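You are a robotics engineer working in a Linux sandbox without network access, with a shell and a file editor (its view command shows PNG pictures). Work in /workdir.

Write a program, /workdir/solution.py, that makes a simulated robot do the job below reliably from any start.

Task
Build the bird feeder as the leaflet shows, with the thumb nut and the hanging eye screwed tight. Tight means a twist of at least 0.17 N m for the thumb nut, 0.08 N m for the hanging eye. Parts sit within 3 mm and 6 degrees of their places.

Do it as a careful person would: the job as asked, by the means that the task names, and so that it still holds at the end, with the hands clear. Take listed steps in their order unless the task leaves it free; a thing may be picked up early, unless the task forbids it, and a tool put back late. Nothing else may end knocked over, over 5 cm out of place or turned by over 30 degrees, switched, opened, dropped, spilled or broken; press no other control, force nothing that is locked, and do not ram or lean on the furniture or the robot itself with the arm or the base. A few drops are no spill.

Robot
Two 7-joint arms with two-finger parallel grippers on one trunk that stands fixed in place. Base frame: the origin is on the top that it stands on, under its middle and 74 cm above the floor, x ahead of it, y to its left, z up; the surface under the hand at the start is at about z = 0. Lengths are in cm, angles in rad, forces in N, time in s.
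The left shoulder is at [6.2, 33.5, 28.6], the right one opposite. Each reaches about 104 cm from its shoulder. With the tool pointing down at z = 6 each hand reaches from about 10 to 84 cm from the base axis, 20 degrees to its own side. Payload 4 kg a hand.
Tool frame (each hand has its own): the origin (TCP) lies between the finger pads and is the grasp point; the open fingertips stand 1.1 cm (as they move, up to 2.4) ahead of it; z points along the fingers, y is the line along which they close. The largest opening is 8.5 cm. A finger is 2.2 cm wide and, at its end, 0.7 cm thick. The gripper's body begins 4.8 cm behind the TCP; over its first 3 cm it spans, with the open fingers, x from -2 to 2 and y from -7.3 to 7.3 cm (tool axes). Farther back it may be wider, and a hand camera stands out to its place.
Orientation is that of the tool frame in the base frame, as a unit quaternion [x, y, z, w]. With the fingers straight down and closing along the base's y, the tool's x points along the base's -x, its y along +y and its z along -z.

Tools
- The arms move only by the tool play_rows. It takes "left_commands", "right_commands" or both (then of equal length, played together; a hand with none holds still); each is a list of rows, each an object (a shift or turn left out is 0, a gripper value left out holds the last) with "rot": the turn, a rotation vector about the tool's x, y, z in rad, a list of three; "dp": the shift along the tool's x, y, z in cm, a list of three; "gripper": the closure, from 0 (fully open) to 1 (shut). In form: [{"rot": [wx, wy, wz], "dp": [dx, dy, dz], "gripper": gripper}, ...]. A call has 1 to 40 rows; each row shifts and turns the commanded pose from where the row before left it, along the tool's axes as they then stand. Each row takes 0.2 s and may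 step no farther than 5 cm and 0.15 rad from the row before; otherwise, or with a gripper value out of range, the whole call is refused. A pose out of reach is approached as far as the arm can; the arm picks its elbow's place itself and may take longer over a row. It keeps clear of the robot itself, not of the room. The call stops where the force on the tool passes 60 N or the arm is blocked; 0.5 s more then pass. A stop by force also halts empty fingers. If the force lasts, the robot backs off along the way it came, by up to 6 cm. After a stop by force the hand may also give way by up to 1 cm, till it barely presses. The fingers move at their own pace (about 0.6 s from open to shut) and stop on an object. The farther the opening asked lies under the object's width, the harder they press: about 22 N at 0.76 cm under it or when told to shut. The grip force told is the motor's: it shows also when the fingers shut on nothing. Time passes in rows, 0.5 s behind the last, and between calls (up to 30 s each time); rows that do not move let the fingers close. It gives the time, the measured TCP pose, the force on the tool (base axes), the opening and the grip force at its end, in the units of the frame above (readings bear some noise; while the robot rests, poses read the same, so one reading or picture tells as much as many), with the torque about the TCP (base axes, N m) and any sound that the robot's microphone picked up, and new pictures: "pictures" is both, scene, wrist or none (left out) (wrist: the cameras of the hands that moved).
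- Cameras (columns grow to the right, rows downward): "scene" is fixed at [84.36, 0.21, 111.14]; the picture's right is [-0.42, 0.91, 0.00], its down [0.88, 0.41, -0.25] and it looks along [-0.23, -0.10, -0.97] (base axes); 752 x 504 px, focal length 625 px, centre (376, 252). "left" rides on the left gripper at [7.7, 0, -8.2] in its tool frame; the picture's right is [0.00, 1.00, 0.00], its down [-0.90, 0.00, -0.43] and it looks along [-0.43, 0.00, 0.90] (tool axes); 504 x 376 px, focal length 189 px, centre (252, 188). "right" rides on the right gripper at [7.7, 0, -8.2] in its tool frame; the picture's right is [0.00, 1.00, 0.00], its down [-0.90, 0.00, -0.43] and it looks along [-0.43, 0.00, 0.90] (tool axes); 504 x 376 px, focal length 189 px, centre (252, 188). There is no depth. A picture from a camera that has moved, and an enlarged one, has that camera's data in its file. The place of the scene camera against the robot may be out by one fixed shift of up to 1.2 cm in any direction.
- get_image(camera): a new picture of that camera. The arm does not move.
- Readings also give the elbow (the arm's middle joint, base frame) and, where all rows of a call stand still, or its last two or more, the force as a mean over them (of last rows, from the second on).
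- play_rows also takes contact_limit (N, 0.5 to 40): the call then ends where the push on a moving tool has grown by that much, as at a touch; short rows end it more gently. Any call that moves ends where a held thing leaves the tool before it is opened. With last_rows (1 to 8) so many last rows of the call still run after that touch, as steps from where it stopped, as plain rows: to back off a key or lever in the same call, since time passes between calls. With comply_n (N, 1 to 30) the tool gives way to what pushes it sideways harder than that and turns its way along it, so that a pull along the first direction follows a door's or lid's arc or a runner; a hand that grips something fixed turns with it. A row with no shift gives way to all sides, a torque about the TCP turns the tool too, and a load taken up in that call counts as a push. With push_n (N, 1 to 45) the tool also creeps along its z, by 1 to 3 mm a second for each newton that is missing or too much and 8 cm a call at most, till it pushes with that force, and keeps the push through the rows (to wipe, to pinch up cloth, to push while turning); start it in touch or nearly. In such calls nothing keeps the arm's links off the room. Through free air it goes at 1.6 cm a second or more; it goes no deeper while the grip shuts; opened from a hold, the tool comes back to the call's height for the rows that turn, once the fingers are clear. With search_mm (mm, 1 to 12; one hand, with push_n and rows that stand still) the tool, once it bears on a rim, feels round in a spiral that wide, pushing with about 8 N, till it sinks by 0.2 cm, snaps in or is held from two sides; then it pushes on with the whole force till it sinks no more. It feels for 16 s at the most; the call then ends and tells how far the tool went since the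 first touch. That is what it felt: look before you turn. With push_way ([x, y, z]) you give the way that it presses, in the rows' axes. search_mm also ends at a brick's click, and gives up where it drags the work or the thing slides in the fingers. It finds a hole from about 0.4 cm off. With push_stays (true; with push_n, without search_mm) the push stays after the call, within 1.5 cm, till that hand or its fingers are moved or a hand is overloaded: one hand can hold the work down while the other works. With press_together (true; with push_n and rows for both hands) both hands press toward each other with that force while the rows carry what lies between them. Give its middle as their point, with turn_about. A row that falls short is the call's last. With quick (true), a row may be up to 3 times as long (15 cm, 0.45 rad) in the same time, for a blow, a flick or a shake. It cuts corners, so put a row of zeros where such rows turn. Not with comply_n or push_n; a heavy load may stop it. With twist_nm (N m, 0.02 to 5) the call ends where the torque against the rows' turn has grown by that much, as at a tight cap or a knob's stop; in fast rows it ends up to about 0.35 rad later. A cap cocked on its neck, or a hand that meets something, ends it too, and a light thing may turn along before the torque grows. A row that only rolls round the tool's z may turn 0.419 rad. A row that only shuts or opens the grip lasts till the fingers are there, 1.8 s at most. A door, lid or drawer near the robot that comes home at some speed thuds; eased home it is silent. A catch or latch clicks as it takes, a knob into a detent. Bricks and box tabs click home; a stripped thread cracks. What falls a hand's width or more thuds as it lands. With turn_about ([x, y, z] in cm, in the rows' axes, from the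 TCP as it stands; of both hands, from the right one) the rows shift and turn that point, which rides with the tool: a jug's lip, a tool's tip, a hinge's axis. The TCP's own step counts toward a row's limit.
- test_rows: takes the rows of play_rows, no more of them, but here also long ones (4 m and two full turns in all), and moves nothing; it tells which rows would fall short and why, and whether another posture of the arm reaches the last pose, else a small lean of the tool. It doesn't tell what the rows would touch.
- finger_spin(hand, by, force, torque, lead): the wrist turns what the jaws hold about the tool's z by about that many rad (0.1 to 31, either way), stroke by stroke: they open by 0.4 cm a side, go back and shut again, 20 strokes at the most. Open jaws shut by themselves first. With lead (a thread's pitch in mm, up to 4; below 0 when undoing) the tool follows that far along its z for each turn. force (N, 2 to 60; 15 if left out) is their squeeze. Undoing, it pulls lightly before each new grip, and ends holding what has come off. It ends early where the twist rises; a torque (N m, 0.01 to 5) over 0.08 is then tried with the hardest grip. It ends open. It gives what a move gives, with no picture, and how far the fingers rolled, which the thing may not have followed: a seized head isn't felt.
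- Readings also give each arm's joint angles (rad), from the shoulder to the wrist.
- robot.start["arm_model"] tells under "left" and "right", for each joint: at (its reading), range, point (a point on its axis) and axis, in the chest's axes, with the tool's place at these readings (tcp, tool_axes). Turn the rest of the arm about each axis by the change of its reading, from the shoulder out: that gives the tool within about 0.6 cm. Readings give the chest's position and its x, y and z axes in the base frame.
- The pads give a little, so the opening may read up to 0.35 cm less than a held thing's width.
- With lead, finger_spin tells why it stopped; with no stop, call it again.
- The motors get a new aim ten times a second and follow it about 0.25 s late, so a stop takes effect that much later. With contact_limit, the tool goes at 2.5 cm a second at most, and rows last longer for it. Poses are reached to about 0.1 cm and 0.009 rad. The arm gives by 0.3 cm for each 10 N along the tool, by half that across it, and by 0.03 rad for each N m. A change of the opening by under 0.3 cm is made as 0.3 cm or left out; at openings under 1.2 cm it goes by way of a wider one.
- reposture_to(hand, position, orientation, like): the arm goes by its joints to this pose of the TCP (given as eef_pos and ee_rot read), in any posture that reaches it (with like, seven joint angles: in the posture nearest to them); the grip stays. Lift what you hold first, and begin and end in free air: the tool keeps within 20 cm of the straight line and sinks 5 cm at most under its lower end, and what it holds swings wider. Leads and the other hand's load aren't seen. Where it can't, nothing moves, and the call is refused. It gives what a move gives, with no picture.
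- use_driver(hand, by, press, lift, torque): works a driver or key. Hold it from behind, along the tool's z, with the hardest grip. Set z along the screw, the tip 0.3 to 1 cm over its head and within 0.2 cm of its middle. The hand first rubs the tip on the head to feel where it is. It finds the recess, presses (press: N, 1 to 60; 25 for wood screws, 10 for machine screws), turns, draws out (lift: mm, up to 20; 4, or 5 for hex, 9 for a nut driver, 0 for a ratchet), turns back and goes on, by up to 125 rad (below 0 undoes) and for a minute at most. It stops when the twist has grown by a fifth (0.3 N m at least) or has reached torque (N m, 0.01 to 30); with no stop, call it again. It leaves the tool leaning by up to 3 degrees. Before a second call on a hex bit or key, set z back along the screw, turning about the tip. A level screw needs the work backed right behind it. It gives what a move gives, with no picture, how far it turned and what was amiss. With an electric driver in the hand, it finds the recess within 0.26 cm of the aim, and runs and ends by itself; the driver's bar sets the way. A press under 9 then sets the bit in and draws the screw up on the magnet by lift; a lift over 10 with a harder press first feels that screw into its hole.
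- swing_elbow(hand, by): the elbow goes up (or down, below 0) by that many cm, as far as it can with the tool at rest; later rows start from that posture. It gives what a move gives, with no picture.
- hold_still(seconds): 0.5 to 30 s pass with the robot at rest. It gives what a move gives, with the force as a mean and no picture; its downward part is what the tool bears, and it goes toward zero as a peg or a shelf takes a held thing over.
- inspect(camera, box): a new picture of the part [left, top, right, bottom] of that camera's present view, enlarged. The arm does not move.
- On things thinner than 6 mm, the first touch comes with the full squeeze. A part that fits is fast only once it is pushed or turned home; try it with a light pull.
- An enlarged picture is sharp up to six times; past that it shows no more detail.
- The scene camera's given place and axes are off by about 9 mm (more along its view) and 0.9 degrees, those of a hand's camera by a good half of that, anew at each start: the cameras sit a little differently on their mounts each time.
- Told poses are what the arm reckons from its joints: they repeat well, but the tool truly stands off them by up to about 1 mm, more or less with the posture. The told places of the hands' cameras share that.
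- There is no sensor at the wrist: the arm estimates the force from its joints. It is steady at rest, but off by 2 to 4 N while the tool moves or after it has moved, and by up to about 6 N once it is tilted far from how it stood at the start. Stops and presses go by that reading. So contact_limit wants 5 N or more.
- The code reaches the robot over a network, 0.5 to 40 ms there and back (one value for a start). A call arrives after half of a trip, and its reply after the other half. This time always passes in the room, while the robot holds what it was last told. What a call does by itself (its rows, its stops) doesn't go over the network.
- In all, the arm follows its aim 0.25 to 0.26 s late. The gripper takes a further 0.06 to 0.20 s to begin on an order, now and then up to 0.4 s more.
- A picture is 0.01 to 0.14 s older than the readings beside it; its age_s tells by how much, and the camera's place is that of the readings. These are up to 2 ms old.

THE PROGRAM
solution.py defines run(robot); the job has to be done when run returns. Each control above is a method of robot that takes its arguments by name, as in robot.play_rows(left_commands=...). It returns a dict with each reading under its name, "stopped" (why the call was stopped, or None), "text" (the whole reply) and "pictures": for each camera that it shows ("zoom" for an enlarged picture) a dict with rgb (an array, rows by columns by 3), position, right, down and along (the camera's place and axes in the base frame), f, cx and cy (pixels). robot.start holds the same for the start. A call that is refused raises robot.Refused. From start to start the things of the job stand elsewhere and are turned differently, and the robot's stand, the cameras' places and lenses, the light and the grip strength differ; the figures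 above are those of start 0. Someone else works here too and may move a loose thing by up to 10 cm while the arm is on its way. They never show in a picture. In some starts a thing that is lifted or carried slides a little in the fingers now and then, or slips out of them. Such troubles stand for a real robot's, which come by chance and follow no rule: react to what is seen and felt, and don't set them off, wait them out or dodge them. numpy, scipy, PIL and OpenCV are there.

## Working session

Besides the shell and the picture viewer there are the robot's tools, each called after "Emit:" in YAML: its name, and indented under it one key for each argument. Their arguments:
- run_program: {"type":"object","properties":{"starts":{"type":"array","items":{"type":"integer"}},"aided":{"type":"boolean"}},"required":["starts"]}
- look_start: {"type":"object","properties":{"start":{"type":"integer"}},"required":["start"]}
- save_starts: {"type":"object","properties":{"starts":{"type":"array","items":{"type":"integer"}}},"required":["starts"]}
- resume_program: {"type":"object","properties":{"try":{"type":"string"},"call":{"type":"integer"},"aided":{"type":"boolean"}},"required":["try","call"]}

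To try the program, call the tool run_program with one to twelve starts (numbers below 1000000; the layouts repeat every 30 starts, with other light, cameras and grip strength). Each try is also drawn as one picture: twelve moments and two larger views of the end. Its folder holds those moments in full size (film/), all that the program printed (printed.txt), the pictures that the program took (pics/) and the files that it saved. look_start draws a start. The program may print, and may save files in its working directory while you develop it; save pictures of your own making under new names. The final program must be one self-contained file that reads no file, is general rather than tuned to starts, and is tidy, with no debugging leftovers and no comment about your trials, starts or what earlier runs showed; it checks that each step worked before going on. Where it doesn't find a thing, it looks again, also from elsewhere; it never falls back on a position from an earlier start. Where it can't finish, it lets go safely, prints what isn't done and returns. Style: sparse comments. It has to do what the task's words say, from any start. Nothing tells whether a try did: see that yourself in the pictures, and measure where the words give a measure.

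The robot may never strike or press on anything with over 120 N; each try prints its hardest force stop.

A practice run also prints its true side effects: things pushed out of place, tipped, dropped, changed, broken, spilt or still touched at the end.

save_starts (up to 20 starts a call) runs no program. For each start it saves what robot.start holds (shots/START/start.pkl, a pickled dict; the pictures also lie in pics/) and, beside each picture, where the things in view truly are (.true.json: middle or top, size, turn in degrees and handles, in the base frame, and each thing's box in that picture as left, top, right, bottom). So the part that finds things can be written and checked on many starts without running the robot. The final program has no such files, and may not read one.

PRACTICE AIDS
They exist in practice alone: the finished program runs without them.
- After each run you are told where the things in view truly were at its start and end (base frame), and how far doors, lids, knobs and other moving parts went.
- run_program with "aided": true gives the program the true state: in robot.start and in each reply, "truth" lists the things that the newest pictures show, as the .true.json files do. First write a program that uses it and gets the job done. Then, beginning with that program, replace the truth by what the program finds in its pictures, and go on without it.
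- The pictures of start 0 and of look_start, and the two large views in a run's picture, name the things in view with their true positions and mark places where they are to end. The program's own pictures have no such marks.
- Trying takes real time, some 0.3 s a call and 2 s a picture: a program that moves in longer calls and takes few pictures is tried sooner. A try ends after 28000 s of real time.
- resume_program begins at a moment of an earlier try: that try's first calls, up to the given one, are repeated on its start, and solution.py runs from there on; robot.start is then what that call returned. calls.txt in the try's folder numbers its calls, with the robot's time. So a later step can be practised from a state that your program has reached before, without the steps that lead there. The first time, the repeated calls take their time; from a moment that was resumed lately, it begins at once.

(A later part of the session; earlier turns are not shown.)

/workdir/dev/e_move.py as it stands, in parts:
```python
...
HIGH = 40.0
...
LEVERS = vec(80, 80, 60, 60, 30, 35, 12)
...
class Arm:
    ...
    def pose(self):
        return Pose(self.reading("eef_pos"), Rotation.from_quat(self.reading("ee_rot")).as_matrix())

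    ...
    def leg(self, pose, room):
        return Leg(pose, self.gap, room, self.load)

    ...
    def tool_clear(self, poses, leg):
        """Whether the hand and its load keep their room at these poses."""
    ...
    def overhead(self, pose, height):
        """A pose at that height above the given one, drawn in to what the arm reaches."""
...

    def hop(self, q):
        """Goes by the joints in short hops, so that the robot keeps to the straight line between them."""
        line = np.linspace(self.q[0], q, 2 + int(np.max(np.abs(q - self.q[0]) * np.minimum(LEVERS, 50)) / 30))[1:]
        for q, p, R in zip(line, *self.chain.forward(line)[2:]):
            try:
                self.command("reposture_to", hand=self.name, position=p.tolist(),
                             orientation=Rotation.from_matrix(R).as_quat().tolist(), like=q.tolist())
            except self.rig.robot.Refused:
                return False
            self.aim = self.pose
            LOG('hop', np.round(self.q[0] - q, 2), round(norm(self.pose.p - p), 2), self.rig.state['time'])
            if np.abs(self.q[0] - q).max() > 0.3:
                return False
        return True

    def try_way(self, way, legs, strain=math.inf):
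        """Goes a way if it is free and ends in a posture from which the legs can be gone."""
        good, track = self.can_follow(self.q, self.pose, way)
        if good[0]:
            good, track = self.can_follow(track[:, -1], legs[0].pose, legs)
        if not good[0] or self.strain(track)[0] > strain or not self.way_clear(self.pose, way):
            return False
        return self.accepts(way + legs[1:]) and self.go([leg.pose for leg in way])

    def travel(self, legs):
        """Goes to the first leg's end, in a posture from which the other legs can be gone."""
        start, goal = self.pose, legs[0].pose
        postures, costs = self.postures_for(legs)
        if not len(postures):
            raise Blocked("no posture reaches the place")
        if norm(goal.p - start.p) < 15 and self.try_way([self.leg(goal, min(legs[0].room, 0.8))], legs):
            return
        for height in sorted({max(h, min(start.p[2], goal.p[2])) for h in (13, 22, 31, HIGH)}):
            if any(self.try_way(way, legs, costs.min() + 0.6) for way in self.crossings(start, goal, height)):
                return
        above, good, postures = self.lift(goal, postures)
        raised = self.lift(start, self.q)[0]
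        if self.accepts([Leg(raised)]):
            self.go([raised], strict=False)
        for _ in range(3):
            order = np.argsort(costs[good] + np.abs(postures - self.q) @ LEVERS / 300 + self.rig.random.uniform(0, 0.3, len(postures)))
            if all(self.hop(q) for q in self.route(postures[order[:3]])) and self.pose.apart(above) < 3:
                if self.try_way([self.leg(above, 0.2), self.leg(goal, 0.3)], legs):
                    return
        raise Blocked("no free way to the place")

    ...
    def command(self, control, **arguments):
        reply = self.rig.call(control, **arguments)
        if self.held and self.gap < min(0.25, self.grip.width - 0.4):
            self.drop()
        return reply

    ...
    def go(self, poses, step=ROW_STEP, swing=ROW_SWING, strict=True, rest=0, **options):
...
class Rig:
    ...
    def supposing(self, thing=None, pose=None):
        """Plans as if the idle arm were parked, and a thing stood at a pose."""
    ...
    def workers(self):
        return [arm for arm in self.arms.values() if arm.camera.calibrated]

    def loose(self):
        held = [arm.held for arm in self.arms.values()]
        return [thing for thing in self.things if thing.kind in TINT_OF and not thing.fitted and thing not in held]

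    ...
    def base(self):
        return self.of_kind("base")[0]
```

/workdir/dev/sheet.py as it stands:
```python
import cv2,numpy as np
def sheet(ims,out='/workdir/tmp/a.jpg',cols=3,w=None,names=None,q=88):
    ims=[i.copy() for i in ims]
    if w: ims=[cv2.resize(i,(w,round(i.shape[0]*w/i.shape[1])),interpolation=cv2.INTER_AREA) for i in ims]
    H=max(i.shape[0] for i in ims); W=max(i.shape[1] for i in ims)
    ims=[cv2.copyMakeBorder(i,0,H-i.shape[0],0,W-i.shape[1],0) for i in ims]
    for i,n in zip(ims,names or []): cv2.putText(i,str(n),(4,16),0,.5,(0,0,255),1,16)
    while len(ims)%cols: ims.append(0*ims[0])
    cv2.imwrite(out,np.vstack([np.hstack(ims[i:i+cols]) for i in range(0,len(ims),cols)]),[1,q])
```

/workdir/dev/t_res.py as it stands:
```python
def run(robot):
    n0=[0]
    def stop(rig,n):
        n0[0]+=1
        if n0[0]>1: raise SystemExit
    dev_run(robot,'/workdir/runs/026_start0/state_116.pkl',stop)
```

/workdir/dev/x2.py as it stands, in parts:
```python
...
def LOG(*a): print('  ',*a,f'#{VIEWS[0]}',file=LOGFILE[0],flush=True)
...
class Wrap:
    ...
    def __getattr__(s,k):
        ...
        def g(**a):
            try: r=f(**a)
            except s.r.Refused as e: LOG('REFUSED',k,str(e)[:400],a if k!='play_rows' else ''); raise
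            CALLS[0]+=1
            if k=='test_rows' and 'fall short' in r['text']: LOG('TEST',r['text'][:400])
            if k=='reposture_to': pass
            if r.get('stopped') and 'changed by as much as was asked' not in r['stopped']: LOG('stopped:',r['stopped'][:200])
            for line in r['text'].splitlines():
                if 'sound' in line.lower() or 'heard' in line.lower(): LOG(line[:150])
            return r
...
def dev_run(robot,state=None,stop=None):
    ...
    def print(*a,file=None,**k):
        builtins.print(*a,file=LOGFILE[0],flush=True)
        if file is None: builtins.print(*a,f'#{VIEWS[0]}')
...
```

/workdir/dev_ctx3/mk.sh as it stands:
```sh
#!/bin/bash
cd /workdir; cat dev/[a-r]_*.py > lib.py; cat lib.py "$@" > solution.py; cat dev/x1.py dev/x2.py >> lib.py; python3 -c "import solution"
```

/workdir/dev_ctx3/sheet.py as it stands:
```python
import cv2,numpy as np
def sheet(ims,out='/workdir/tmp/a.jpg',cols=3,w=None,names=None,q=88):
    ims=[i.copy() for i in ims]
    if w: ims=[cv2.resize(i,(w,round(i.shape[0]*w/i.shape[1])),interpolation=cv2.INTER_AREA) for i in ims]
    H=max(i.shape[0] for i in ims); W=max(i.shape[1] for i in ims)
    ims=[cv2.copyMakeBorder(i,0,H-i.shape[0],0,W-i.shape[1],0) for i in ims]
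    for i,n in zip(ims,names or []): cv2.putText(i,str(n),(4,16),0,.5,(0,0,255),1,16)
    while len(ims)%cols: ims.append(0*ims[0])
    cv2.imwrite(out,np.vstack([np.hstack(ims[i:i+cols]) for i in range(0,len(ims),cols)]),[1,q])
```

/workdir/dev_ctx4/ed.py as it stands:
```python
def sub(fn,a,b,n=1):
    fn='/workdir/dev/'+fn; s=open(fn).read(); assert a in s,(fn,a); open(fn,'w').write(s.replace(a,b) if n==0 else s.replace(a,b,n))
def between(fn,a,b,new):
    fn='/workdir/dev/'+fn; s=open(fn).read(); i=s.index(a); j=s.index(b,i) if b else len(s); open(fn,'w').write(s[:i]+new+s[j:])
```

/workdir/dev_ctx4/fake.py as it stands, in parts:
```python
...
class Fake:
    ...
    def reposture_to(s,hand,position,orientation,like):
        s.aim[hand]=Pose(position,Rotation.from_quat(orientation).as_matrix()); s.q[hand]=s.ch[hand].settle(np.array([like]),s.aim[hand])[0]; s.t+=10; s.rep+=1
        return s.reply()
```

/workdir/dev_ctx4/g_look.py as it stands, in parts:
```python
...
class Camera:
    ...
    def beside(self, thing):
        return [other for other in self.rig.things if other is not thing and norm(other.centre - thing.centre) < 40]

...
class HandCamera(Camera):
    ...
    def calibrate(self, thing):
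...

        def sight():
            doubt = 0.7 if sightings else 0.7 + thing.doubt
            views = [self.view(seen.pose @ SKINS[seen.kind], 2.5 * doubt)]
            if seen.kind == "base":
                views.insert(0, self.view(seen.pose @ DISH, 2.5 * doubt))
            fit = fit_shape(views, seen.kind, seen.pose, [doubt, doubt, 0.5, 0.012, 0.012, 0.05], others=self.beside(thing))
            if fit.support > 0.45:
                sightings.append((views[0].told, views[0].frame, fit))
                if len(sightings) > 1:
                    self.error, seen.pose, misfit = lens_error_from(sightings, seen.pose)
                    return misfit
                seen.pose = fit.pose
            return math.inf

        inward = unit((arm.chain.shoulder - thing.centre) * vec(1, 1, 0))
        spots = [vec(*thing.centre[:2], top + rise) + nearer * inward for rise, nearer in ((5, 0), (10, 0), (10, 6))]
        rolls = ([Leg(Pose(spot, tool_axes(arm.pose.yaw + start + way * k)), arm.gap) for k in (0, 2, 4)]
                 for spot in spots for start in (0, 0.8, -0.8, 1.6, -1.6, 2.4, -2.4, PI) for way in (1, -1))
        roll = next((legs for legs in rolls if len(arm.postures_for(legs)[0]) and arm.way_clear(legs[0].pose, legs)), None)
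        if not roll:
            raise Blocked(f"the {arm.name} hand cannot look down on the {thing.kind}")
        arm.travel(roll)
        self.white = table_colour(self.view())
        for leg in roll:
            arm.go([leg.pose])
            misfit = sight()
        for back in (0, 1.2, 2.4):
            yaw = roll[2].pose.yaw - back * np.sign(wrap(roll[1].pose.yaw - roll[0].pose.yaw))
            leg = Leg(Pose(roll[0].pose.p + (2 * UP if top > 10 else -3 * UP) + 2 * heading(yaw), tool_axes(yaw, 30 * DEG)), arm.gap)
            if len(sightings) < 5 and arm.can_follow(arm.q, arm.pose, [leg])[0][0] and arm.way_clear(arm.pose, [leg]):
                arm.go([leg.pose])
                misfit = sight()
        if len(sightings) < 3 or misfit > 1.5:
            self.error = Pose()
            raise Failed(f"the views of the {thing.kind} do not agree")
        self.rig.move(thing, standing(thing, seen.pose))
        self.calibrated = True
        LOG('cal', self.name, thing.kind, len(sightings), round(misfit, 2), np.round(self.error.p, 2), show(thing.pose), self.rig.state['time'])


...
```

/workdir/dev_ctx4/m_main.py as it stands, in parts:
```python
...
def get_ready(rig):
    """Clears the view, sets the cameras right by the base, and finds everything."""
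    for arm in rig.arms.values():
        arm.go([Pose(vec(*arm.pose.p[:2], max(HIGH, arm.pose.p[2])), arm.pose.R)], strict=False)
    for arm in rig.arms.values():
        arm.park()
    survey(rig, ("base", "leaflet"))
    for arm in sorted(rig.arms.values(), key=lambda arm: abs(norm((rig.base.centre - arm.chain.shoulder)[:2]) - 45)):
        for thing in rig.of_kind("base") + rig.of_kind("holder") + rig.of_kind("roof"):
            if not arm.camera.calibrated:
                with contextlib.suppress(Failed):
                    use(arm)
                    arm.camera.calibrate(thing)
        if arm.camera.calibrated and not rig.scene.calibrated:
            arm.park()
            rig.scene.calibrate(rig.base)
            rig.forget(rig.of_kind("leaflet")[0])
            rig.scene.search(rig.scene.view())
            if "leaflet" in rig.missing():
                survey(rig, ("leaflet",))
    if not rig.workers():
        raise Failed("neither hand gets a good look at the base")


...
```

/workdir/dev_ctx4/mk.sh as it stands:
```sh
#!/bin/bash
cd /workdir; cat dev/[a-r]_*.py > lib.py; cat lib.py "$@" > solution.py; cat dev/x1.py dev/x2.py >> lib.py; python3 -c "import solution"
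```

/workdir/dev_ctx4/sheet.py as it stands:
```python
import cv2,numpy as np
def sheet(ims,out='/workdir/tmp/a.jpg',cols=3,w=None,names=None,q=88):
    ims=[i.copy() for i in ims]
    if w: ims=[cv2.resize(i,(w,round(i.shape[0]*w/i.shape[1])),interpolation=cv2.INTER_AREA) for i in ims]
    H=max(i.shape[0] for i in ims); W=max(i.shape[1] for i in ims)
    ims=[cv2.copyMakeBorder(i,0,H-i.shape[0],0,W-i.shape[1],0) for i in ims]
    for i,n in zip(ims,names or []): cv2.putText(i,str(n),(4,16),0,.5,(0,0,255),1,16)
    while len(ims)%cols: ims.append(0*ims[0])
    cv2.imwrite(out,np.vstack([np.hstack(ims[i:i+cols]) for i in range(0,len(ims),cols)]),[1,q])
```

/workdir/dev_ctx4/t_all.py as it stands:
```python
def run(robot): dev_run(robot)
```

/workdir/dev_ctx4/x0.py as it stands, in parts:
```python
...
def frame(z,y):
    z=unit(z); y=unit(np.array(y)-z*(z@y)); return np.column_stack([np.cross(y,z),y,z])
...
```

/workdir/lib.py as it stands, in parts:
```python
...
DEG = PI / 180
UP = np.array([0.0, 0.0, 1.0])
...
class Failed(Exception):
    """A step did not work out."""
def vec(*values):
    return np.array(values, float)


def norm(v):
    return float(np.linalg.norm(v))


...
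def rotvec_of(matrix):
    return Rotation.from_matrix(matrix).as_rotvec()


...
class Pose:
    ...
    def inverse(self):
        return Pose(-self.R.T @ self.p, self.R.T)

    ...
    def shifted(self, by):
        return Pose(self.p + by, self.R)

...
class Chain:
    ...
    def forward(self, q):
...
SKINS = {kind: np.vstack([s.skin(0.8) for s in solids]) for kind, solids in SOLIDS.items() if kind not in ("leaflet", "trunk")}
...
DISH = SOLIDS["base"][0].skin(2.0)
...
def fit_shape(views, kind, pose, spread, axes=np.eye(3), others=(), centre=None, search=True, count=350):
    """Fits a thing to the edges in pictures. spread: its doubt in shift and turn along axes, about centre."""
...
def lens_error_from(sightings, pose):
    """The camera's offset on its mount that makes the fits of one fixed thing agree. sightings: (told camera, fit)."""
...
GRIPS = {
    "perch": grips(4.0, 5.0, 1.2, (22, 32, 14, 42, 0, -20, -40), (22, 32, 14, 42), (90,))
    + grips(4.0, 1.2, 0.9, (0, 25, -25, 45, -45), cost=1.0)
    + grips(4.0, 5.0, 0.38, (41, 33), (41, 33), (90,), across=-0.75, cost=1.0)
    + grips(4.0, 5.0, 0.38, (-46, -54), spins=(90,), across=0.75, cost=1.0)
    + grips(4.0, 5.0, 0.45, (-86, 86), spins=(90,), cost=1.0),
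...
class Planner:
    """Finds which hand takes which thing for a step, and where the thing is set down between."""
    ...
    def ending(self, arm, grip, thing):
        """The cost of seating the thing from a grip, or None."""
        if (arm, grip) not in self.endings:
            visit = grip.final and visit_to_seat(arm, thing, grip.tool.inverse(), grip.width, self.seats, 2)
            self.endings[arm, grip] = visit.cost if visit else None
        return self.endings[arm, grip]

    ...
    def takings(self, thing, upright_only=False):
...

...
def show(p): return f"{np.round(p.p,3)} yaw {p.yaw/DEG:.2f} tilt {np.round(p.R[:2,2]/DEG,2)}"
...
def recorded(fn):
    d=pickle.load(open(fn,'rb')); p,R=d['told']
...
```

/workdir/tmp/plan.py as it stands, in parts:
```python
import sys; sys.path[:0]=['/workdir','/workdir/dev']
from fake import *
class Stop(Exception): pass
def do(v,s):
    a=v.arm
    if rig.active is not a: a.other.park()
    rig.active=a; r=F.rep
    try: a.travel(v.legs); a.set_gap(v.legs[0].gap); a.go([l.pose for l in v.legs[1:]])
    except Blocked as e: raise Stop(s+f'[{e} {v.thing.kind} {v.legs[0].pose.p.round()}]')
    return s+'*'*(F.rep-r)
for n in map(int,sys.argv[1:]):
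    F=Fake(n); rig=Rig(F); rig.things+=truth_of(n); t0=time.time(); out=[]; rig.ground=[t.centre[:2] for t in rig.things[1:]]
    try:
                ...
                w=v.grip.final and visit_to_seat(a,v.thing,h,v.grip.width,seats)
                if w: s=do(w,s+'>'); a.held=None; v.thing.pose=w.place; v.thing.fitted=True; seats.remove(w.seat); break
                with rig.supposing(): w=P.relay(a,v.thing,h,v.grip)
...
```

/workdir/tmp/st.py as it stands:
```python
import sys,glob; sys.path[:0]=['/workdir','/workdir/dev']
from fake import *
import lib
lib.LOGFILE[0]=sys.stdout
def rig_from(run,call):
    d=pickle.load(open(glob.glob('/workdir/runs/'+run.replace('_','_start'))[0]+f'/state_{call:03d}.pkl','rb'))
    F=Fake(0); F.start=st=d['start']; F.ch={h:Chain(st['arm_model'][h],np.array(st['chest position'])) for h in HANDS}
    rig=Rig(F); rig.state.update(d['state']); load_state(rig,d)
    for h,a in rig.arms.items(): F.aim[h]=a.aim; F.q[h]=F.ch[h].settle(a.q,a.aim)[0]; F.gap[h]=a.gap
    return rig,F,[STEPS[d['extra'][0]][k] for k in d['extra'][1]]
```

```bash
cd /workdir; cut -c1-700 runs/028_start0/log.txt | head -12
```

```text
   -- call 0 t 176.1 #0
   hop [-0.01 -0.01 -0.03  0.    0.02  0.02  0.  ] 0.09 182.4 #0
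   REFUSED reposture_to it found no way there; nothing moved {'hand': 'right', 'position': [83.0965688471593, -45.60265695416082, 72.69419875115172], 'orientation': [0.6517854579738283, 0.15935143824302625, 0.6017229177726908, 0.43325785178210613], 'like': [0.39823611725220454, 0.47496302616450303, 0.779693359000394, 1.0836925618886957, 0.9722217362107943, 0.10882641934240267, -0.4266167574134469]} #0
   REFUSED reposture_to it found no way there; nothing moved {'hand': 'right', 'position': [84.51928954272935, -45.69323601825033, 70.5728975338816], 'orientation': [0.6676235491067444, 0.15663424500151021, 0.62042426430313, 0.3805499208183352], 'like': [0.2267149384641331, 0.45846068822299896, 0.5254554150143412, 1.078109908531508, 1.0427323283655485, 0.09085260437686804, -0.4805639072959326]} #0
   REFUSED reposture_to it found no way there; nothing moved {'hand': 'right', 'position': [84.51928954272935, -45.69323601825033, 70.5728975338816], 'orientation': [0.6676235491067444, 0.15663424500151021, 0.62042426430313, 0.3805499208183352], 'like': [0.2267149384641331, 0.45846068822299896, 0.5254554150143412, 1.078109908531508, 1.0427323283655485, 0.09085260437686804, -0.4805639072959326]} #0
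Setback: no free way to the place.
   -- call 3 t 182.4 #0
```

```bash
cd /workdir; cat > dev/t_x.py <<'E'
def run(robot):
    def stop(rig,n):
        a=rig.arms['right']
        def to(*q):
            q=vec(*q); _,_,p,R=a.chain.forward(q[None]); t0=rig.state['time']; c=time.time()
            try: r=rig.robot.r.reposture_to(hand='right',position=p[0].tolist(),orientation=Rotation.from_matrix(R[0]).as_quat().tolist(),like=q.tolist()); rig.state.update(r); print('ok',q,p[0].round(),a.q.round(2),round(r['time']-t0,1),round(time.time()-c,1),r['text'][:100].replace('\n',' '))
            except robot.Refused as e: print('no',q,p[0].round(),e,round(time.time()-c,1))
        a.go([a.overhead(a.pose,40)]); print(a.q.round(2))
        to(.4,.5,.75,1.1,2.0,-.85,0)
        to(.4,.5,.75,1.1,2.0,-.5,0)
        to(.4,.5,.75,1.1,2.0,-.3,0)
        to(.4,.5,.75,1.1,2.0,-.1,0)
        to(.4,.5,.75,1.1,1.0,-.1,0)
        to(.4,.5,.75,1.1,1.0,.1,0)
        to(.4,.5,.75,1.1,1.0,.4,0)
        to(.4,.5,.75,1.1,0,.4,0)
        to(.4,.3,.1,1.1,0,1.0,0)
        to(.4,.3,.1,1.1,0,1.7,0)
        to(.4,.3,.1,1.1,0,1.7,2.5)
        to(.4,.3,.1,1.1,0,1.7,-2.5)
        raise SystemExit
    dev_run(robot,'/workdir/runs/026_start0/state_116.pkl',stop)
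E
bash dev/mk.sh dev/x1.py dev/x2.py dev/t_x.py
```

```text
(no output)
```

Emit:
resume_program:
  try: "026_start0"
  call: 115

```text
start 0: the program ran to its end; ended at 224 s after 14 calls; force stops 0; side effects: feeder perch0 is still touched; picture: runs/029_start0/film.png
truly, at the start (base frame, cm): feeder base middle [47.5, -17.2, 11.3], turned -43.0 degrees; perch middle [85.2, -30.1, 2.3], turned -78.0 degrees; perch middle [68.1, 5.2, 2.3], turned -7.0 degrees; perch middle [67.9, -30.4, 2.3], turned 50.0 degrees; perch middle [73.5, -0.9, 2.3], turned 155.0 degrees; seed cone middle [35.8, 0.7, 1.4], turned 155.0 degrees; port ring middle [66.7, -5.0, 1.6], turned -46.0 degrees; seed tube middle [33.3, 25.3, 2.8], turned 78.0 degrees; seed tube middle [54.8, 14.9, 2.8], turned 122.0 degrees; feeder roof middle [80.5, -39.8, 2.3], turned -142.0 degrees; thumb nut middle [47.5, 9.7, 0.8], turned -28.0 degrees; hanging eye middle [57.3, -36.9, 0.8], turned -123.0 degrees; leaflet middle [38.5, -49.9, 13.3], turned 129.0 degrees; perch holder middle [64.3, -20.5, 1.1], turned 135.0 degrees
truly, at the end (base frame, cm): feeder base middle [47.5, -17.2, 11.3], turned -43.0 degrees; perch middle [48.1, -20.0, 40.4], turned -35.0 degrees; perch middle [47.2, -11.0, 3.1], turned 2.0 degrees; perch middle [67.9, -30.4, 2.3], turned 50.0 degrees; perch middle [73.5, -0.9, 2.3], turned 155.0 degrees; seed cone middle [35.8, 0.7, 1.4], turned 155.0 degrees; port ring middle [66.7, -5.0, 1.6], turned -46.0 degrees; seed tube middle [33.3, 25.3, 2.8], turned 78.0 degrees; port ring middle [14.7, 11.9, 1.6], turned -95.0 degrees; seed tube middle [54.8, 14.9, 2.8], turned 122.0 degrees; feeder roof middle [80.5, -39.8, 2.3], turned -142.0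 degrees; thumb nut middle [47.5, 9.7, 0.8], turned -28.0 degrees; hanging eye middle [57.3, -36.9, 0.8], turned -123.0 degrees
49  0.73  1.1   2.02 -0.84 -0.01]] 3.1 2.6 time: 181.1 left_eef_pos: [22.38, 65.06, 42.03] left_ee_rot: [-0.179, 0.984, 0.0, 0.0] left_force: [ #0
ok [ 0.4   0.5   0.75  1.1   2.   -0.5   0.  ] [ 85. -30.  60.] [[ 0.41  0.5   0.76  1.1   2.   -0.5   0.  ]] 1.7 1.6 time: 182.8 left_eef_pos: [22.38, 65.06, 42.03] left_ee_rot: [-0.179, 0.984, 0.0, 0.0] left_force: [ #0
ok [ 0.4   0.5   0.75  1.1   2.   -0.3   0.  ] [ 86. -34.  64.] [[ 0.42  0.51  0.8   1.1   1.97 -0.32 -0.  ]] 1.3 1.1 time: 184.1 left_eef_pos: [22.39, 65.06, 42.03] left_ee_rot: [-0.179, 0.984, 0.0, 0.0] left_force: [ #0
ok [ 0.4   0.5   0.75  1.1   2.   -0.1   0.  ] [ 86. -39.  68.] [[ 0.4   0.5   0.75  1.1   1.97 -0.1   0.03]] 1.3 1.2 time: 185.4 left_eef_pos: [22.39, 65.06, 42.02] left_ee_rot: [-0.179, 0.984, 0.0, 0.0] left_force: [ #0
ok [ 0.4   0.5   0.75  1.1   1.   -0.1   0.  ] [ 86. -38.  71.] [[ 0.4   0.5   0.75  1.1   0.98 -0.1   0.03]] 3.6 3.3 time: 189.0 left_eef_pos: [22.38, 65.06, 42.02] left_ee_rot: [-0.179, 0.984, 0.0, 0.0] left_force: [ #0
ok [0.4  0.5  0.75 1.1  1.   0.1  0.  ] [ 85. -44.  70.] [[0.41 0.5  0.78 1.1  0.96 0.09 0.03]] 1.2 1.2 time: 190.2 left_eef_pos: [22.38, 65.06, 42.03] left_ee_rot: [-0.179, 0.984, 0.0, 0.0] left_force: [ #0
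ok [0.4  0.5  0.75 1.1  1.   0.4  0.  ] [ 80. -52.  67.] [[ 0.4   0.5   0.76  1.1   1.    0.4  -0.  ]] 1.6 1.4 time: 191.8 left_eef_pos: [22.39, 65.06, 42.02] left_ee_rot: [-0.179, 0.984, 0.0, 0.0] left_force: [ #0
ok [0.4  0.5  0.75 1.1  0.   0.4  0.  ] [ 83. -44.  59.] [[ 0.39  0.5   0.74  1.1   0.02  0.4  -0.02]] 3.8 3.7 time: 195.6 left_eef_pos: [22.38, 65.06, 42.02] left_ee_rot: [-0.179, 0.984, 0.0, 0.0] left_force: [ #0
ok [0.4 0.3 0.1 1.1 0.  1.  0. ] [ 67. -13.  51.] [[ 0.41  0.3   0.12  1.1  -0.    1.    0.  ]] 2.4 2.4 time: 198.0 left_eef_pos: [22.37, 65.07, 42.02] left_ee_rot: [-0.179, 0.984, 0.0, 0.0] left_force: [ #0
ok [0.4 0.3 0.1 1.1 0.  1.7 0. ] [ 49. -19.  43.] [[ 0.4  0.3  0.1  1.1 -0.   1.7  0. ]] 2.8 2.2 time: 200.8 left_eef_pos: [22.38, 65.06, 42.03] left_ee_rot: [-0.179, 0.984, 0.0, 0.0] left_force: [ #0
ok [0.4 0.3 0.1 1.1 0.  1.7 2.5] [ 49. -19.  43.] [[0.35 0.3  0.02 1.1  0.02 1.7  2.48]] 7.8 5.6 time: 208.6 left_eef_pos: [22.38, 65.06, 42.02] left_ee_rot: [-0.179, 0.984, 0.0, 0.0] left_force: [ #0
ok [ 0.4  0.3  0.1  1.1  0.   1.7 -2.5] [ 49. -19.  43.] [[ 0.42  0.3   0.13  1.1  -0.01  1.7  -2.49]] 15.0 11.7 time: 223.6 left_eef_pos: [22.38, 65.06, 42.03] left_ee_rot: [-0.179, 0.984, 0.0, 0.0] left_force: [ #0
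```

```bash
cd /workdir; cat > dev/t_x.py <<'E'
def run(robot):
    def stop(rig,n):
        a=rig.arms['right']
        def to(*q):
            q=vec(*q); _,_,p,R=a.chain.forward(q[None]); t0=rig.state['time']; c=time.time()
            try: r=rig.robot.r.reposture_to(hand='right',position=p[0].tolist(),orientation=Rotation.from_matrix(R[0]).as_quat().tolist(),like=q.tolist()); rig.state.update(r); print('ok',q.round(2),p[0].round(),round(r['time']-t0,1)); return True
            except robot.Refused as e: print('no',q.round(2),p[0].round(),str(e)[:12],round(time.time()-c,1))
        q0=a.q[0]; print(q0.round(2),a.pose.p.round())
        q1=vec(0.398,0.475,0.78,1.084,0.972,0.109,-0.427)
        for f in (1,.9,.8,.7,.6,.5,.4,.3):
            if to(*(q0+f*(q1-q0))): break
        print(to(*q1))
        raise SystemExit
    dev_run(robot,'/workdir/runs/028_start0/state_003.pkl',stop)
E
bash dev/mk.sh dev/x1.py dev/x2.py dev/t_x.py; tail -4 runs/028_start0/calls.txt
```

```text
116 176.1 s hold_still
117 176.4 s test_rows
118 178.3 s play_rows
119 182.4 s reposture_to
```

Emit:
resume_program:
  try: "028_start0"
  call: 119

```text
start 0: the program ran to its end; ended at 188 s after 7 calls; force stops 0; side effects: feeder perch0 is still touched; picture: runs/030_start0/film.png
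truly, at the start (base frame, cm): feeder base middle [47.5, -17.2, 11.3], turned -43.0 degrees; perch middle [85.2, -30.1, 2.3], turned -78.0 degrees; perch middle [68.1, 5.2, 2.3], turned -7.0 degrees; perch middle [67.9, -30.4, 2.3], turned 50.0 degrees; perch middle [73.5, -0.9, 2.3], turned 155.0 degrees; seed cone middle [35.8, 0.7, 1.4], turned 155.0 degrees; port ring middle [66.7, -5.0, 1.6], turned -46.0 degrees; seed tube middle [33.3, 25.3, 2.8], turned 78.0 degrees; seed tube middle [54.8, 14.9, 2.8], turned 122.0 degrees; feeder roof middle [80.5, -39.8, 2.3], turned -142.0 degrees; thumb nut middle [47.5, 9.7, 0.8], turned -28.0 degrees; hanging eye middle [57.3, -36.9, 0.8], turned -123.0 degrees; leaflet middle [38.5, -49.9, 13.3], turned 129.0 degrees; perch holder middle [64.3, -20.5, 1.1], turned 135.0 degrees
truly, at the end (base frame, cm): feeder base middle [47.5, -17.2, 11.3], turned -43.0 degrees; perch middle [85.5, -46.2, 73.3], turned 61.0 degrees; perch middle [47.2, -11.0, 3.1], turned 2.0 degrees; perch middle [67.9, -30.4, 2.3], turned 50.0 degrees; perch middle [73.5, -0.9, 2.3], turned 155.0 degrees; seed cone middle [35.8, 0.7, 1.4], turned 155.0 degrees; port ring middle [66.7, -5.0, 1.6], turned -46.0 degrees; seed tube middle [33.3, 25.3, 2.8], turned 78.0 degrees; port ring middle [14.7, 11.9, 1.6], turned -95.0 degrees; seed tube middle [54.8, 14.9, 2.8], turned 122.0 degrees; feeder roof middle [80.5, -39.8, 2.3], turned -142.0 degrees; thumb nut middle [47.5, 9.7, 0.8], turned -28.0 degrees; hanging eye middle [57.3, -36.9, 0.8], turned -123.0 degrees
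[ 0.35  0.56  0.76  0.95  1.76 -0.66  0.01] [ 87. -24.  64.] #0
no [ 0.4   0.48  0.78  1.08  0.97  0.11 -0.43] [ 83. -46.  73.] it found no  0.1 #0
no [ 0.39  0.48  0.78  1.07  1.05  0.03 -0.38] [ 84. -43.  74.] it found no  0.1 #0
no [ 0.39  0.49  0.78  1.06  1.13 -0.04 -0.34] [ 85. -41.  74.] it found no  0.1 #0
no [ 0.38  0.5   0.77  1.04  1.21 -0.12 -0.3 ] [ 86. -38.  74.] it found no  0.1 #0
ok [ 0.38  0.51  0.77  1.03  1.29 -0.2  -0.25] [ 86. -36.  74.] 3.3 #0
ok [ 0.4   0.48  0.78  1.08  0.97  0.11 -0.43] [ 83. -46.  73.] 1.7 #0
True #0
```

```bash
cd /workdir; cat > /tmp/e.py <<'E'
import sys; sys.path.insert(0,'/workdir/dev')
from ed import *
between('e_move.py','    def hop(self','    def try_way(self','''    def hop(self, q):
        """Goes by the joints in short hops, so that the robot keeps to the straight line between them."""
        line = list(np.linspace(self.q[0], q, 2 + int(np.max(np.abs(q - self.q[0]) * np.minimum(LEVERS, 50)) / 25))[1:])
        while line:
            p, R = (value[0] for value in self.chain.forward(line[0][None])[2:])
            try:
                self.command("reposture_to", hand=self.name, position=p.tolist(),
                             orientation=Rotation.from_matrix(R).as_quat().tolist(), like=line[0].tolist())
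            except self.rig.robot.Refused:
                if np.abs(line[0] - self.q[0]).max() < 0.15:
                    return False
                line.insert(0, (self.q[0] + line[0]) / 2)
                continue
            self.aim = self.pose
            LOG('hop', round(np.abs(self.q[0] - line[0]).max(), 2), round(norm(self.pose.p - p), 2), self.rig.state['time'])
            if np.abs(self.q[0] - line.pop(0)).max() > 0.3:
                return False
        return True

''')
sub('x2.py',"LOG('REFUSED',k,str(e)[:400],a if k!='play_rows' else '')","LOG('REFUSED',k,str(e)[:200],np.round(a.get('like',0),2))")
E
python3 /tmp/e.py; bash dev/mk.sh dev/x1.py dev/x2.py dev/t_res.py; ls runs/026_start4 | grep state | head -8
cat > /tmp/a.py <<'E'
import sys; sys.path.insert(0,'/workdir/tmp')
from st import *
rig,F,seats=rig_from('026_4',150)
for t in rig.things: print(t.kind,t.pose.p.round(1),round(t.pose.yaw/DEG),round(t.doubt,2),t.fitted)
print([a.name for a in rig.workers()],[(rig.base.pose@s.pose).p.round() for s in seats],[a.chain.shoulder for a in rig.workers()])
P=Planner(rig,seats)
with rig.supposing():
  for a in rig.workers():
    print(a.name,[P.ending(a,g,rig.loose()[0]) for g in GRIPS['perch'] if g.final])
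  for t in rig.loose():
    if t.kind=='perch': print(t.pose.p.round(),len(P.takings(t)))
E
python3 /tmp/a.py;  grep -v -e confirm -e spots runs/026_start4/log.txt | head -12
```

```text
state_069.pkl
state_087.pkl
state_101.pkl
state_115.pkl
state_146.pkl
state_147.pkl
state_148.pkl
state_149.pkl
trunk [0. 0. 0.] 0 0.0 False
base [47.1 20.4  0. ] 0 0.0 False
leaflet [21.6 -0.8  0. ] 98 0.93 False
holder [51.2 -0.1 -0. ] 90 0.38 False
roof [ 55.1 -17.9   0. ] 0 0.09 False
ring [64.4 30.1 -0. ] 0 0.4 False
ring [64.9 43.7 -0. ] 0 0.43 False
perch [42.7 16.   0.8] 135 0.0 True
perch [60.7  8.7  0. ] 13 0.37 False
perch [51.5 16.   1. ] -135 0.0 True
perch [69.9 10.8  0. ] 147 0.05 False
cone [49.7 33.8 -0. ] 0 0.43 False
nut [65.1 21.6  0. ] 0 0.39 False
tube [26.4 32.5 -0. ] 0 0.46 False
tube [25.9 45.9 -0. ] 0 0.48 False
eye [ 67.7 -13.6   1.4] 89 0.07 False
['right'] [array([51., 25.,  1.]), array([43., 25.,  1.])] [array([  6.02, -32.99,  28.58])]
right [None, None, None, None, 1.882991162054617, 1.0082041627779161]
[61.  9.  0.] 14
[70. 11.  0.] 8
   leaflet 0.66 #2
   reposture 60.1 #13
   cal right base 5 0.55 [-0.11 -0.35 -0.38] [47.068 20.423  0.   ] yaw 0.14 tilt [0. 0.] 79.1 #24
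   scene 0.93 [ 1.18 -1.69 -2.21] #28
   leaflet 0.69 #29
   -- call 69 t 86.6 #42
   TAKE perch right [71. -5.  4.] 86.6 #43
   reposture 114.9 #43
   loose perch 0.9 [-0.12  0.03 -0.06] #46
   loose perch 0.69 [0.02 0.05 0.01] #47
   closed 4.98 0.67 [ 0.   -0.03  0.05] #48
   hold 0.78 [-0.03  0.01  0.03] [-0.  -0.6  0. ] 4.98 #49
```

```bash
cd /workdir; cat tmp/o.py; python3 tmp/o.py 4 400 026_4 2+ 3+ 4+ 5+ 6+ 7+ 8+ 9+ 10+ 11+ 12+ 13+
```

```text
import sys,glob; sys.path[:0]=['/workdir','/workdir/dev']
from lib import *
from sheet import *
cols=int(sys.argv[1]); w=int(sys.argv[2]); ims=[]; names=[]
for k in sys.argv[3:]:
    if '_' in k: run=sorted(glob.glob('/workdir/runs/'+k.replace('_','_start')))[0]; continue
    v=recorded(f'{run}/v_{int(k.strip("+")):03d}.pkl'); T=[t for t in v.things if t.kind not in('trunk',) and v.shows(t.centre,-150)]
    ims.append(overlay(v,T if k.endswith('+') else [],T,.75)); names.append(k+' '+v.name[0]+' '+[b for b in v.by if b not in('close_up','fit_standing')][0]+f' {v.time:.0f}')
sheet(ims,cols=cols,w=w,names=names)
```

View /workdir/tmp/a.jpg

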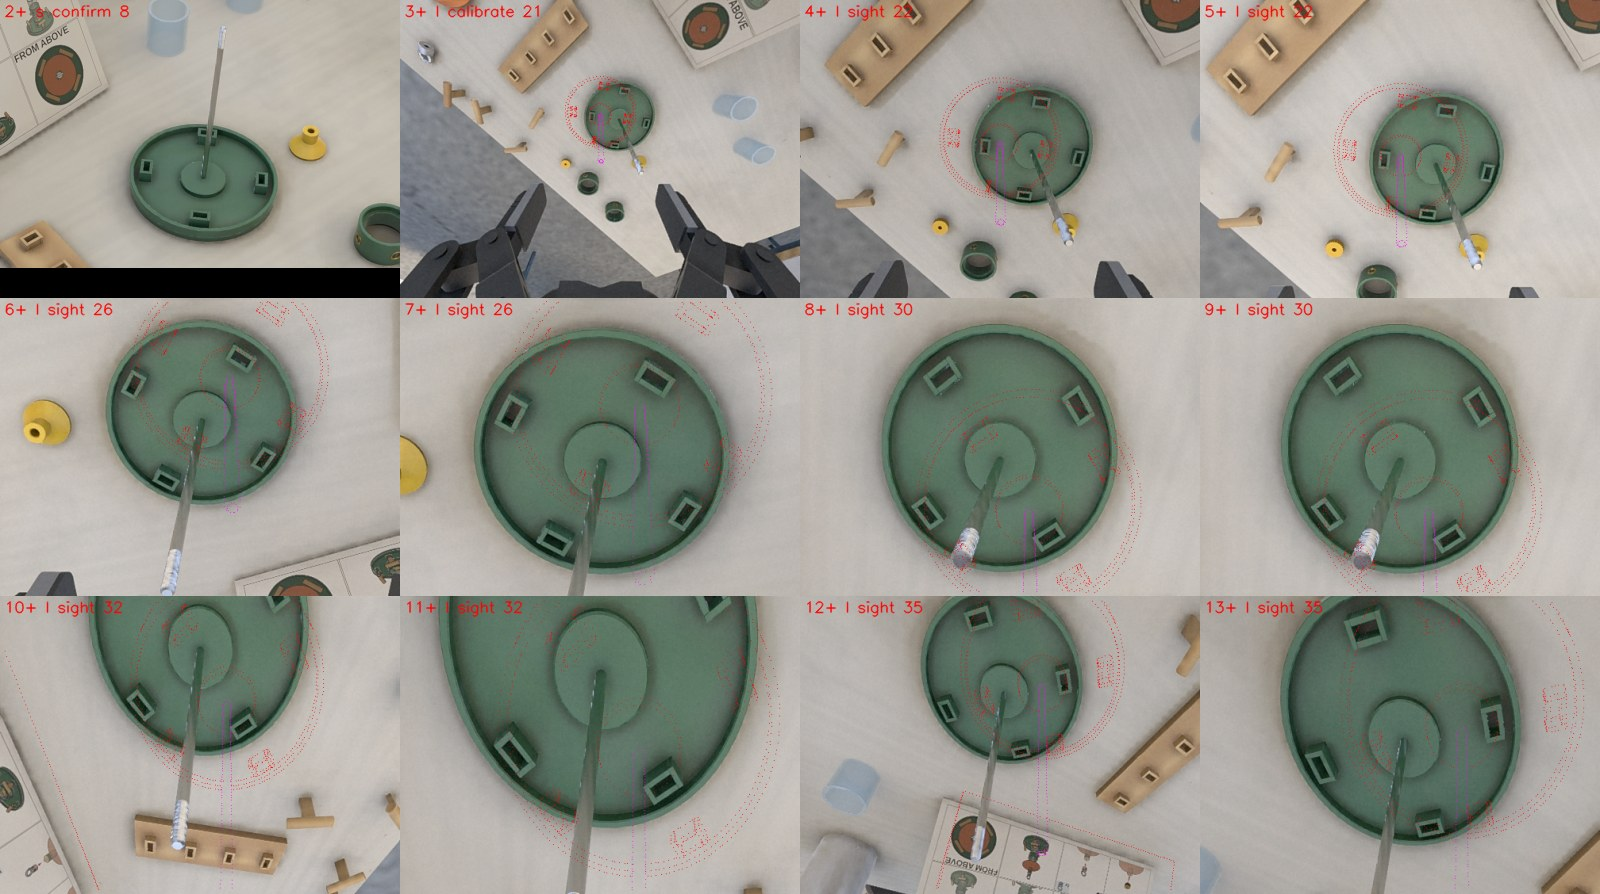

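```bash
cd /workdir; cat > /tmp/a.py <<'E'
import sys; sys.path.insert(0,'/workdir/tmp')
from st import *
V=[recorded(f'/workdir/runs/026_start4/v_{k:03d}.pkl') for k in range(4,14)]
base=[t for t in V[0].things if t.kind=='base'][0]; print(show(base.pose),base.doubt)
pose=base.pose; S=[]
for k in range(5):
    doubt=.7 if S else .7+base.doubt
    views=[V[2*k+1],V[2*k]]
    fit=fit_shape(views,'base',pose,[doubt,doubt,.5,.012,.012,.05]); print(round(fit.support,2),show(fit.pose), views[0].told.inverse()@views[0].frame.p)
    if fit.support>.45:
        S.append((views[0].told,views[0].frame,fit))
        if len(S)>1: e,pose,m=lens_error_from(S,pose); print('  ',e.p.round(2),rotvec_of(e.R)/DEG,show(pose),m)
        else: pose=fit.pose
E
python3 /tmp/a.py
```

```text
[49.662 17.236  0.   ] yaw -0.21 tilt [0. 0.] 3.348054848406446
0.75 [46.877 20.51  -0.309] yaw -1.16 tilt [0.57 0.37] [0. 0. 0.]
0.9 [46.931 20.321  0.521] yaw 0.05 tilt [-0.39  0.56] [0. 0. 0.]
   [ 0.13 -0.38  0.3 ] [-0.33666758 -0.33544656 -0.20533366] [46.956 20.427  0.017] yaw -0.03 tilt [-0.02  0.01] 2.6955574294682276
0.87 [46.988 20.362  0.218] yaw 0.14 tilt [ 0.01 -0.23] [ 0.11794101 -0.37100131  0.29380873]
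   [ 0.12 -0.52  0.38] [-0.44534391 -0.34313881 -0.18881628] [46.969 20.402  0.021] yaw 0.04 tilt [ 0.   -0.01] 2.7036221841973975
0.91 [46.967 20.471  0.084] yaw 0.14 tilt [0.1  0.13] [ 0.11665926 -0.51672244  0.38053556]
   [ 0.13 -0.54  0.44] [-0.43110049 -0.41508347 -0.01078545] [46.988 20.421 -0.018] yaw -0.11 tilt [0.01 0.02] 2.5370514789081957
0.91 [47.024 20.258  0.063] yaw 0.02 tilt [-0.13  0.11] [ 0.12550094 -0.54079274  0.44262325]
   [ 0.1  -0.55  0.43] [-0.43718283 -0.38179853 -0.08609039] [46.979 20.397  0.003] yaw -0.00 tilt [0.01 0.04] 2.407583864743531
```

```bash
cd /workdir; cat > /tmp/e.py <<'E'
import sys; sys.path.insert(0,'/workdir/dev')
from ed import *
between('g_look.py','        def sight():','        inward =','''        def look(doubt):
            views = [self.view(seen.pose @ SKINS[seen.kind], 2.5 * doubt)]
            if seen.kind == "base":
                views.insert(0, self.view(seen.pose @ DISH, 2.5 * doubt))
            return views[0], fit_shape(views, seen.kind, seen.pose, [doubt, doubt, 0.5, 0.012, 0.012, 0.05], others=self.beside(thing))

        def sight():
            if not sightings:
                fit = look(0.7 + thing.doubt)[1]
                seen.pose = fit.pose if fit.support > 0.45 else seen.pose
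            view, fit = look(0.7)
            if fit.support < 0.45:
                return
            sightings.append((view.told, view.frame, fit))
            self.error, seen.pose, _ = lens_error_from(sightings, seen.pose) if len(sightings) > 1 else (self.error, fit.pose, 0)

''')
sub('g_look.py','misfit = sight()','sight()',0)
sub('g_look.py','''        if len(sightings) < 3 or misfit > 1.5:
            self.error = Pose()
            raise Failed(f"the views of the {thing.kind} do not agree")
''','''        groups = (group for n in (5, 4, 3) for group in itertools.combinations(sightings, n))
        results = (lens_error_from(group, seen.pose) for group in groups)
        self.error, seen.pose, misfit = next((result for result in results if result[2] < 1.0), (Pose(), None, None))
        if misfit is None:
            raise Failed(f"the views of the {thing.kind} do not agree")
''')
sub('m_main.py','''    for arm in sorted(rig.arms.values(), key=lambda arm: abs(norm((rig.base.centre - arm.chain.shoulder)[:2]) - 45)):''','''    for arm in 2 * sorted(rig.arms.values(), key=lambda arm: abs(norm((rig.base.centre - arm.chain.shoulder)[:2]) - 45)):''')
E
python3 /tmp/e.py; bash dev/mk.sh dev/x1.py dev/x2.py dev/t_all.py; cat tmp/all.sh
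sed -i 's/t0=time.time(); out=\[\];/t0=time.time(); out=[]; lib.LOGFILE[0]=open("\/dev\/null","w"); [setattr(a.camera,"calibrated",True) for a in rig.arms.values()];/; s/^from fake import \*/from fake import *\nimport lib/' tmp/plan.py
sed -i "s/return s+'\*'\*(F.rep-r)/return s+'*'*(F.rep>r)/" tmp/plan.py
time bash tmp/all.sh tmp/plan.py
```

```text
#!/bin/bash
cd /workdir; export OMP_NUM_THREADS=1
timeout 560 python3 $1 $(seq 0 2 29) > tmp/p0.txt 2>&1 &
timeout 560 python3 $1 $(seq 1 2 29) > tmp/p1.txt 2>&1; wait; cat tmp/p0.txt tmp/p1.txt | sort -s -n -k1,1 | cut -c1-${2:-220}
0 pe:r> pe:r> pe:r> pe:r> co:r> ri:r> tu:r*> ri:r> tu:r> ro:r> nu:r> ey:r[no free way to the place eye [ 58. -38.  10.]] sim 172 cpu 29
1 pe:r*> pe:r*> pe:r> pe:r>* co:r> ri:r>* tu:r*> ri:r> tu:r*> ro:r> nu:r> ey:r[no free way to the place eye [74. -7. 10.]] sim 362 cpu 30
2 pe:r*> pe:r> pe:r> pe:r>* co:r*> ri:r*>* tu:r> ri:r> tu:r> ro:r^r> nu:r> ey:r[no free way to the place eye [70. -3. 10.]] sim 255 cpu 31
3 pe:r> pe:r> pe:r> pe:r> co:r> ri:r> tu:r> ri:r>* tu:r> ro:r> nu:r>* ey:r[no free way to the place eye [ 57. -15.  10.]] sim 200 cpu 29
4 pe:l> pe:l> pe:l> pe:l> co:l> ri:l*> tu:l> ri:l> tu:l> ro:l> nu:l> ey:l[no free way to the place eye [ 68. -14.  10.]] sim 169 cpu 29
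5 pe:r> pe:r> pe:r> pe:r^r> co:r> ri:r*> tu:r> ri:r> tu:r> ro:r> nu:l>* ey:r_*r[no posture reaches the place eye [29.  9. 10.]] sim 365 cpu 210
6 pe:l> pe:l>* pe:r> pe:r> co:r> ri:r>* tu:r*> ri:r> tu:r> ro:r> nu:r>* ey:r[no free way to the place eye [ 83. -19.  10.]] sim 280 cpu 26
7 pe:r*> pe:r> pe:r> pe:r^l> co:l*> ri:l> tu:l> ri:l> tu:l> ro:r> nu:r>* ey:l^*r[no free way to the place eye [45.  9. 11.]] sim 326 cpu 282
8 pe:r> pe:r> pe:r> pe:r*^r>* co:r*> ri:r*>* tu:r> ri:r> tu:r> ro:r> nu:r> ey:r[no free way to the place eye [ 37. -30.  10.]] sim 288 cpu 31
10 pe:r> pe:r> pe:r> pe:r> co:r> ri:r*> tu:r*> ri:r> tu:r> ro:r> nu:r> ey:r[no free way to the place eye [ 76. -17.  10.]] sim 199 cpu 28
12 pe:l> pe:l>* pe:r> pe:r^r> co:r> ri:r*> tu:r> ri:r> tu:r> ro:r> nu:r> ey:r[no free way to the place eye [ 76. -24.  10.]] sim 220 cpu 32
14 pe:r>* pe:r> pe:r> pe:r>* co:r> ri:r*> tu:r> ri:r> tu:r> ro:r> nu:l>* ey:l[no free way to the place eye [ 43. -29.  10.]] sim 241 cpu 30
16 pe:r> pe:r*> pe:l>* pe:l> co:l> ri:l> tu:l> ri:r*> tu:r> ro:l> nu:r*^r>* ey:l_[no posture reaches the place eye [21. -3. 10.]] sim 391 cpu 284
18 pe:r> pe:r>* pe:l> pe:l> co:l> ri:l> tu:l> ri:l> tu:l> ro:l> nu:l> ey:l[no free way to the place eye [ 59. -13.  10.]] sim 188 cpu 38
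real	9m20.026s
user	17m1.334s
sys	0m0.423s
```

```bash
cd /workdir; cat > /tmp/e.py <<'E'
import sys; sys.path.insert(0,'/workdir/dev')
from ed import *
sub('e_move.py','''        start, goal = self.pose, legs[0].pose
        postures, costs''','''        self.back_off()
        start, goal = self.pose, legs[0].pose
        postures, costs''')
sub('e_move.py','''    def travel(self''','''    def back_off(self):
        """Rises till the hand and its load are free of everything."""
        for _ in range(12):
            if self.pose.p[2] > HIGH or self.tool_clear([self.pose], replace(self.leg(None, 0.4), table=1.0)):
                break
            self.go([self.pose.shifted(2.5 * UP)], step=1.0, contact_limit=12)

    def travel(self''')
E
python3 /tmp/e.py; bash dev/mk.sh dev/x1.py dev/x2.py dev/t_all.py
sed -i "s/if w: s=do(w,s+'>'); a.held=None;/if w: s=do(w,s+'>'); a.held=None; a.set_gap(w.legs[-1].gap); k in SCREWED and a.go([a.pose@Pose((0,0,-6))]);/" tmp/plan.py
sed -i 's/timeout 560/timeout 3000/g' tmp/all.sh
bash tmp/all.sh tmp/plan.py > tmp/sum.txt 2>&1 &
sleep 1
```

```text
(no output)
```

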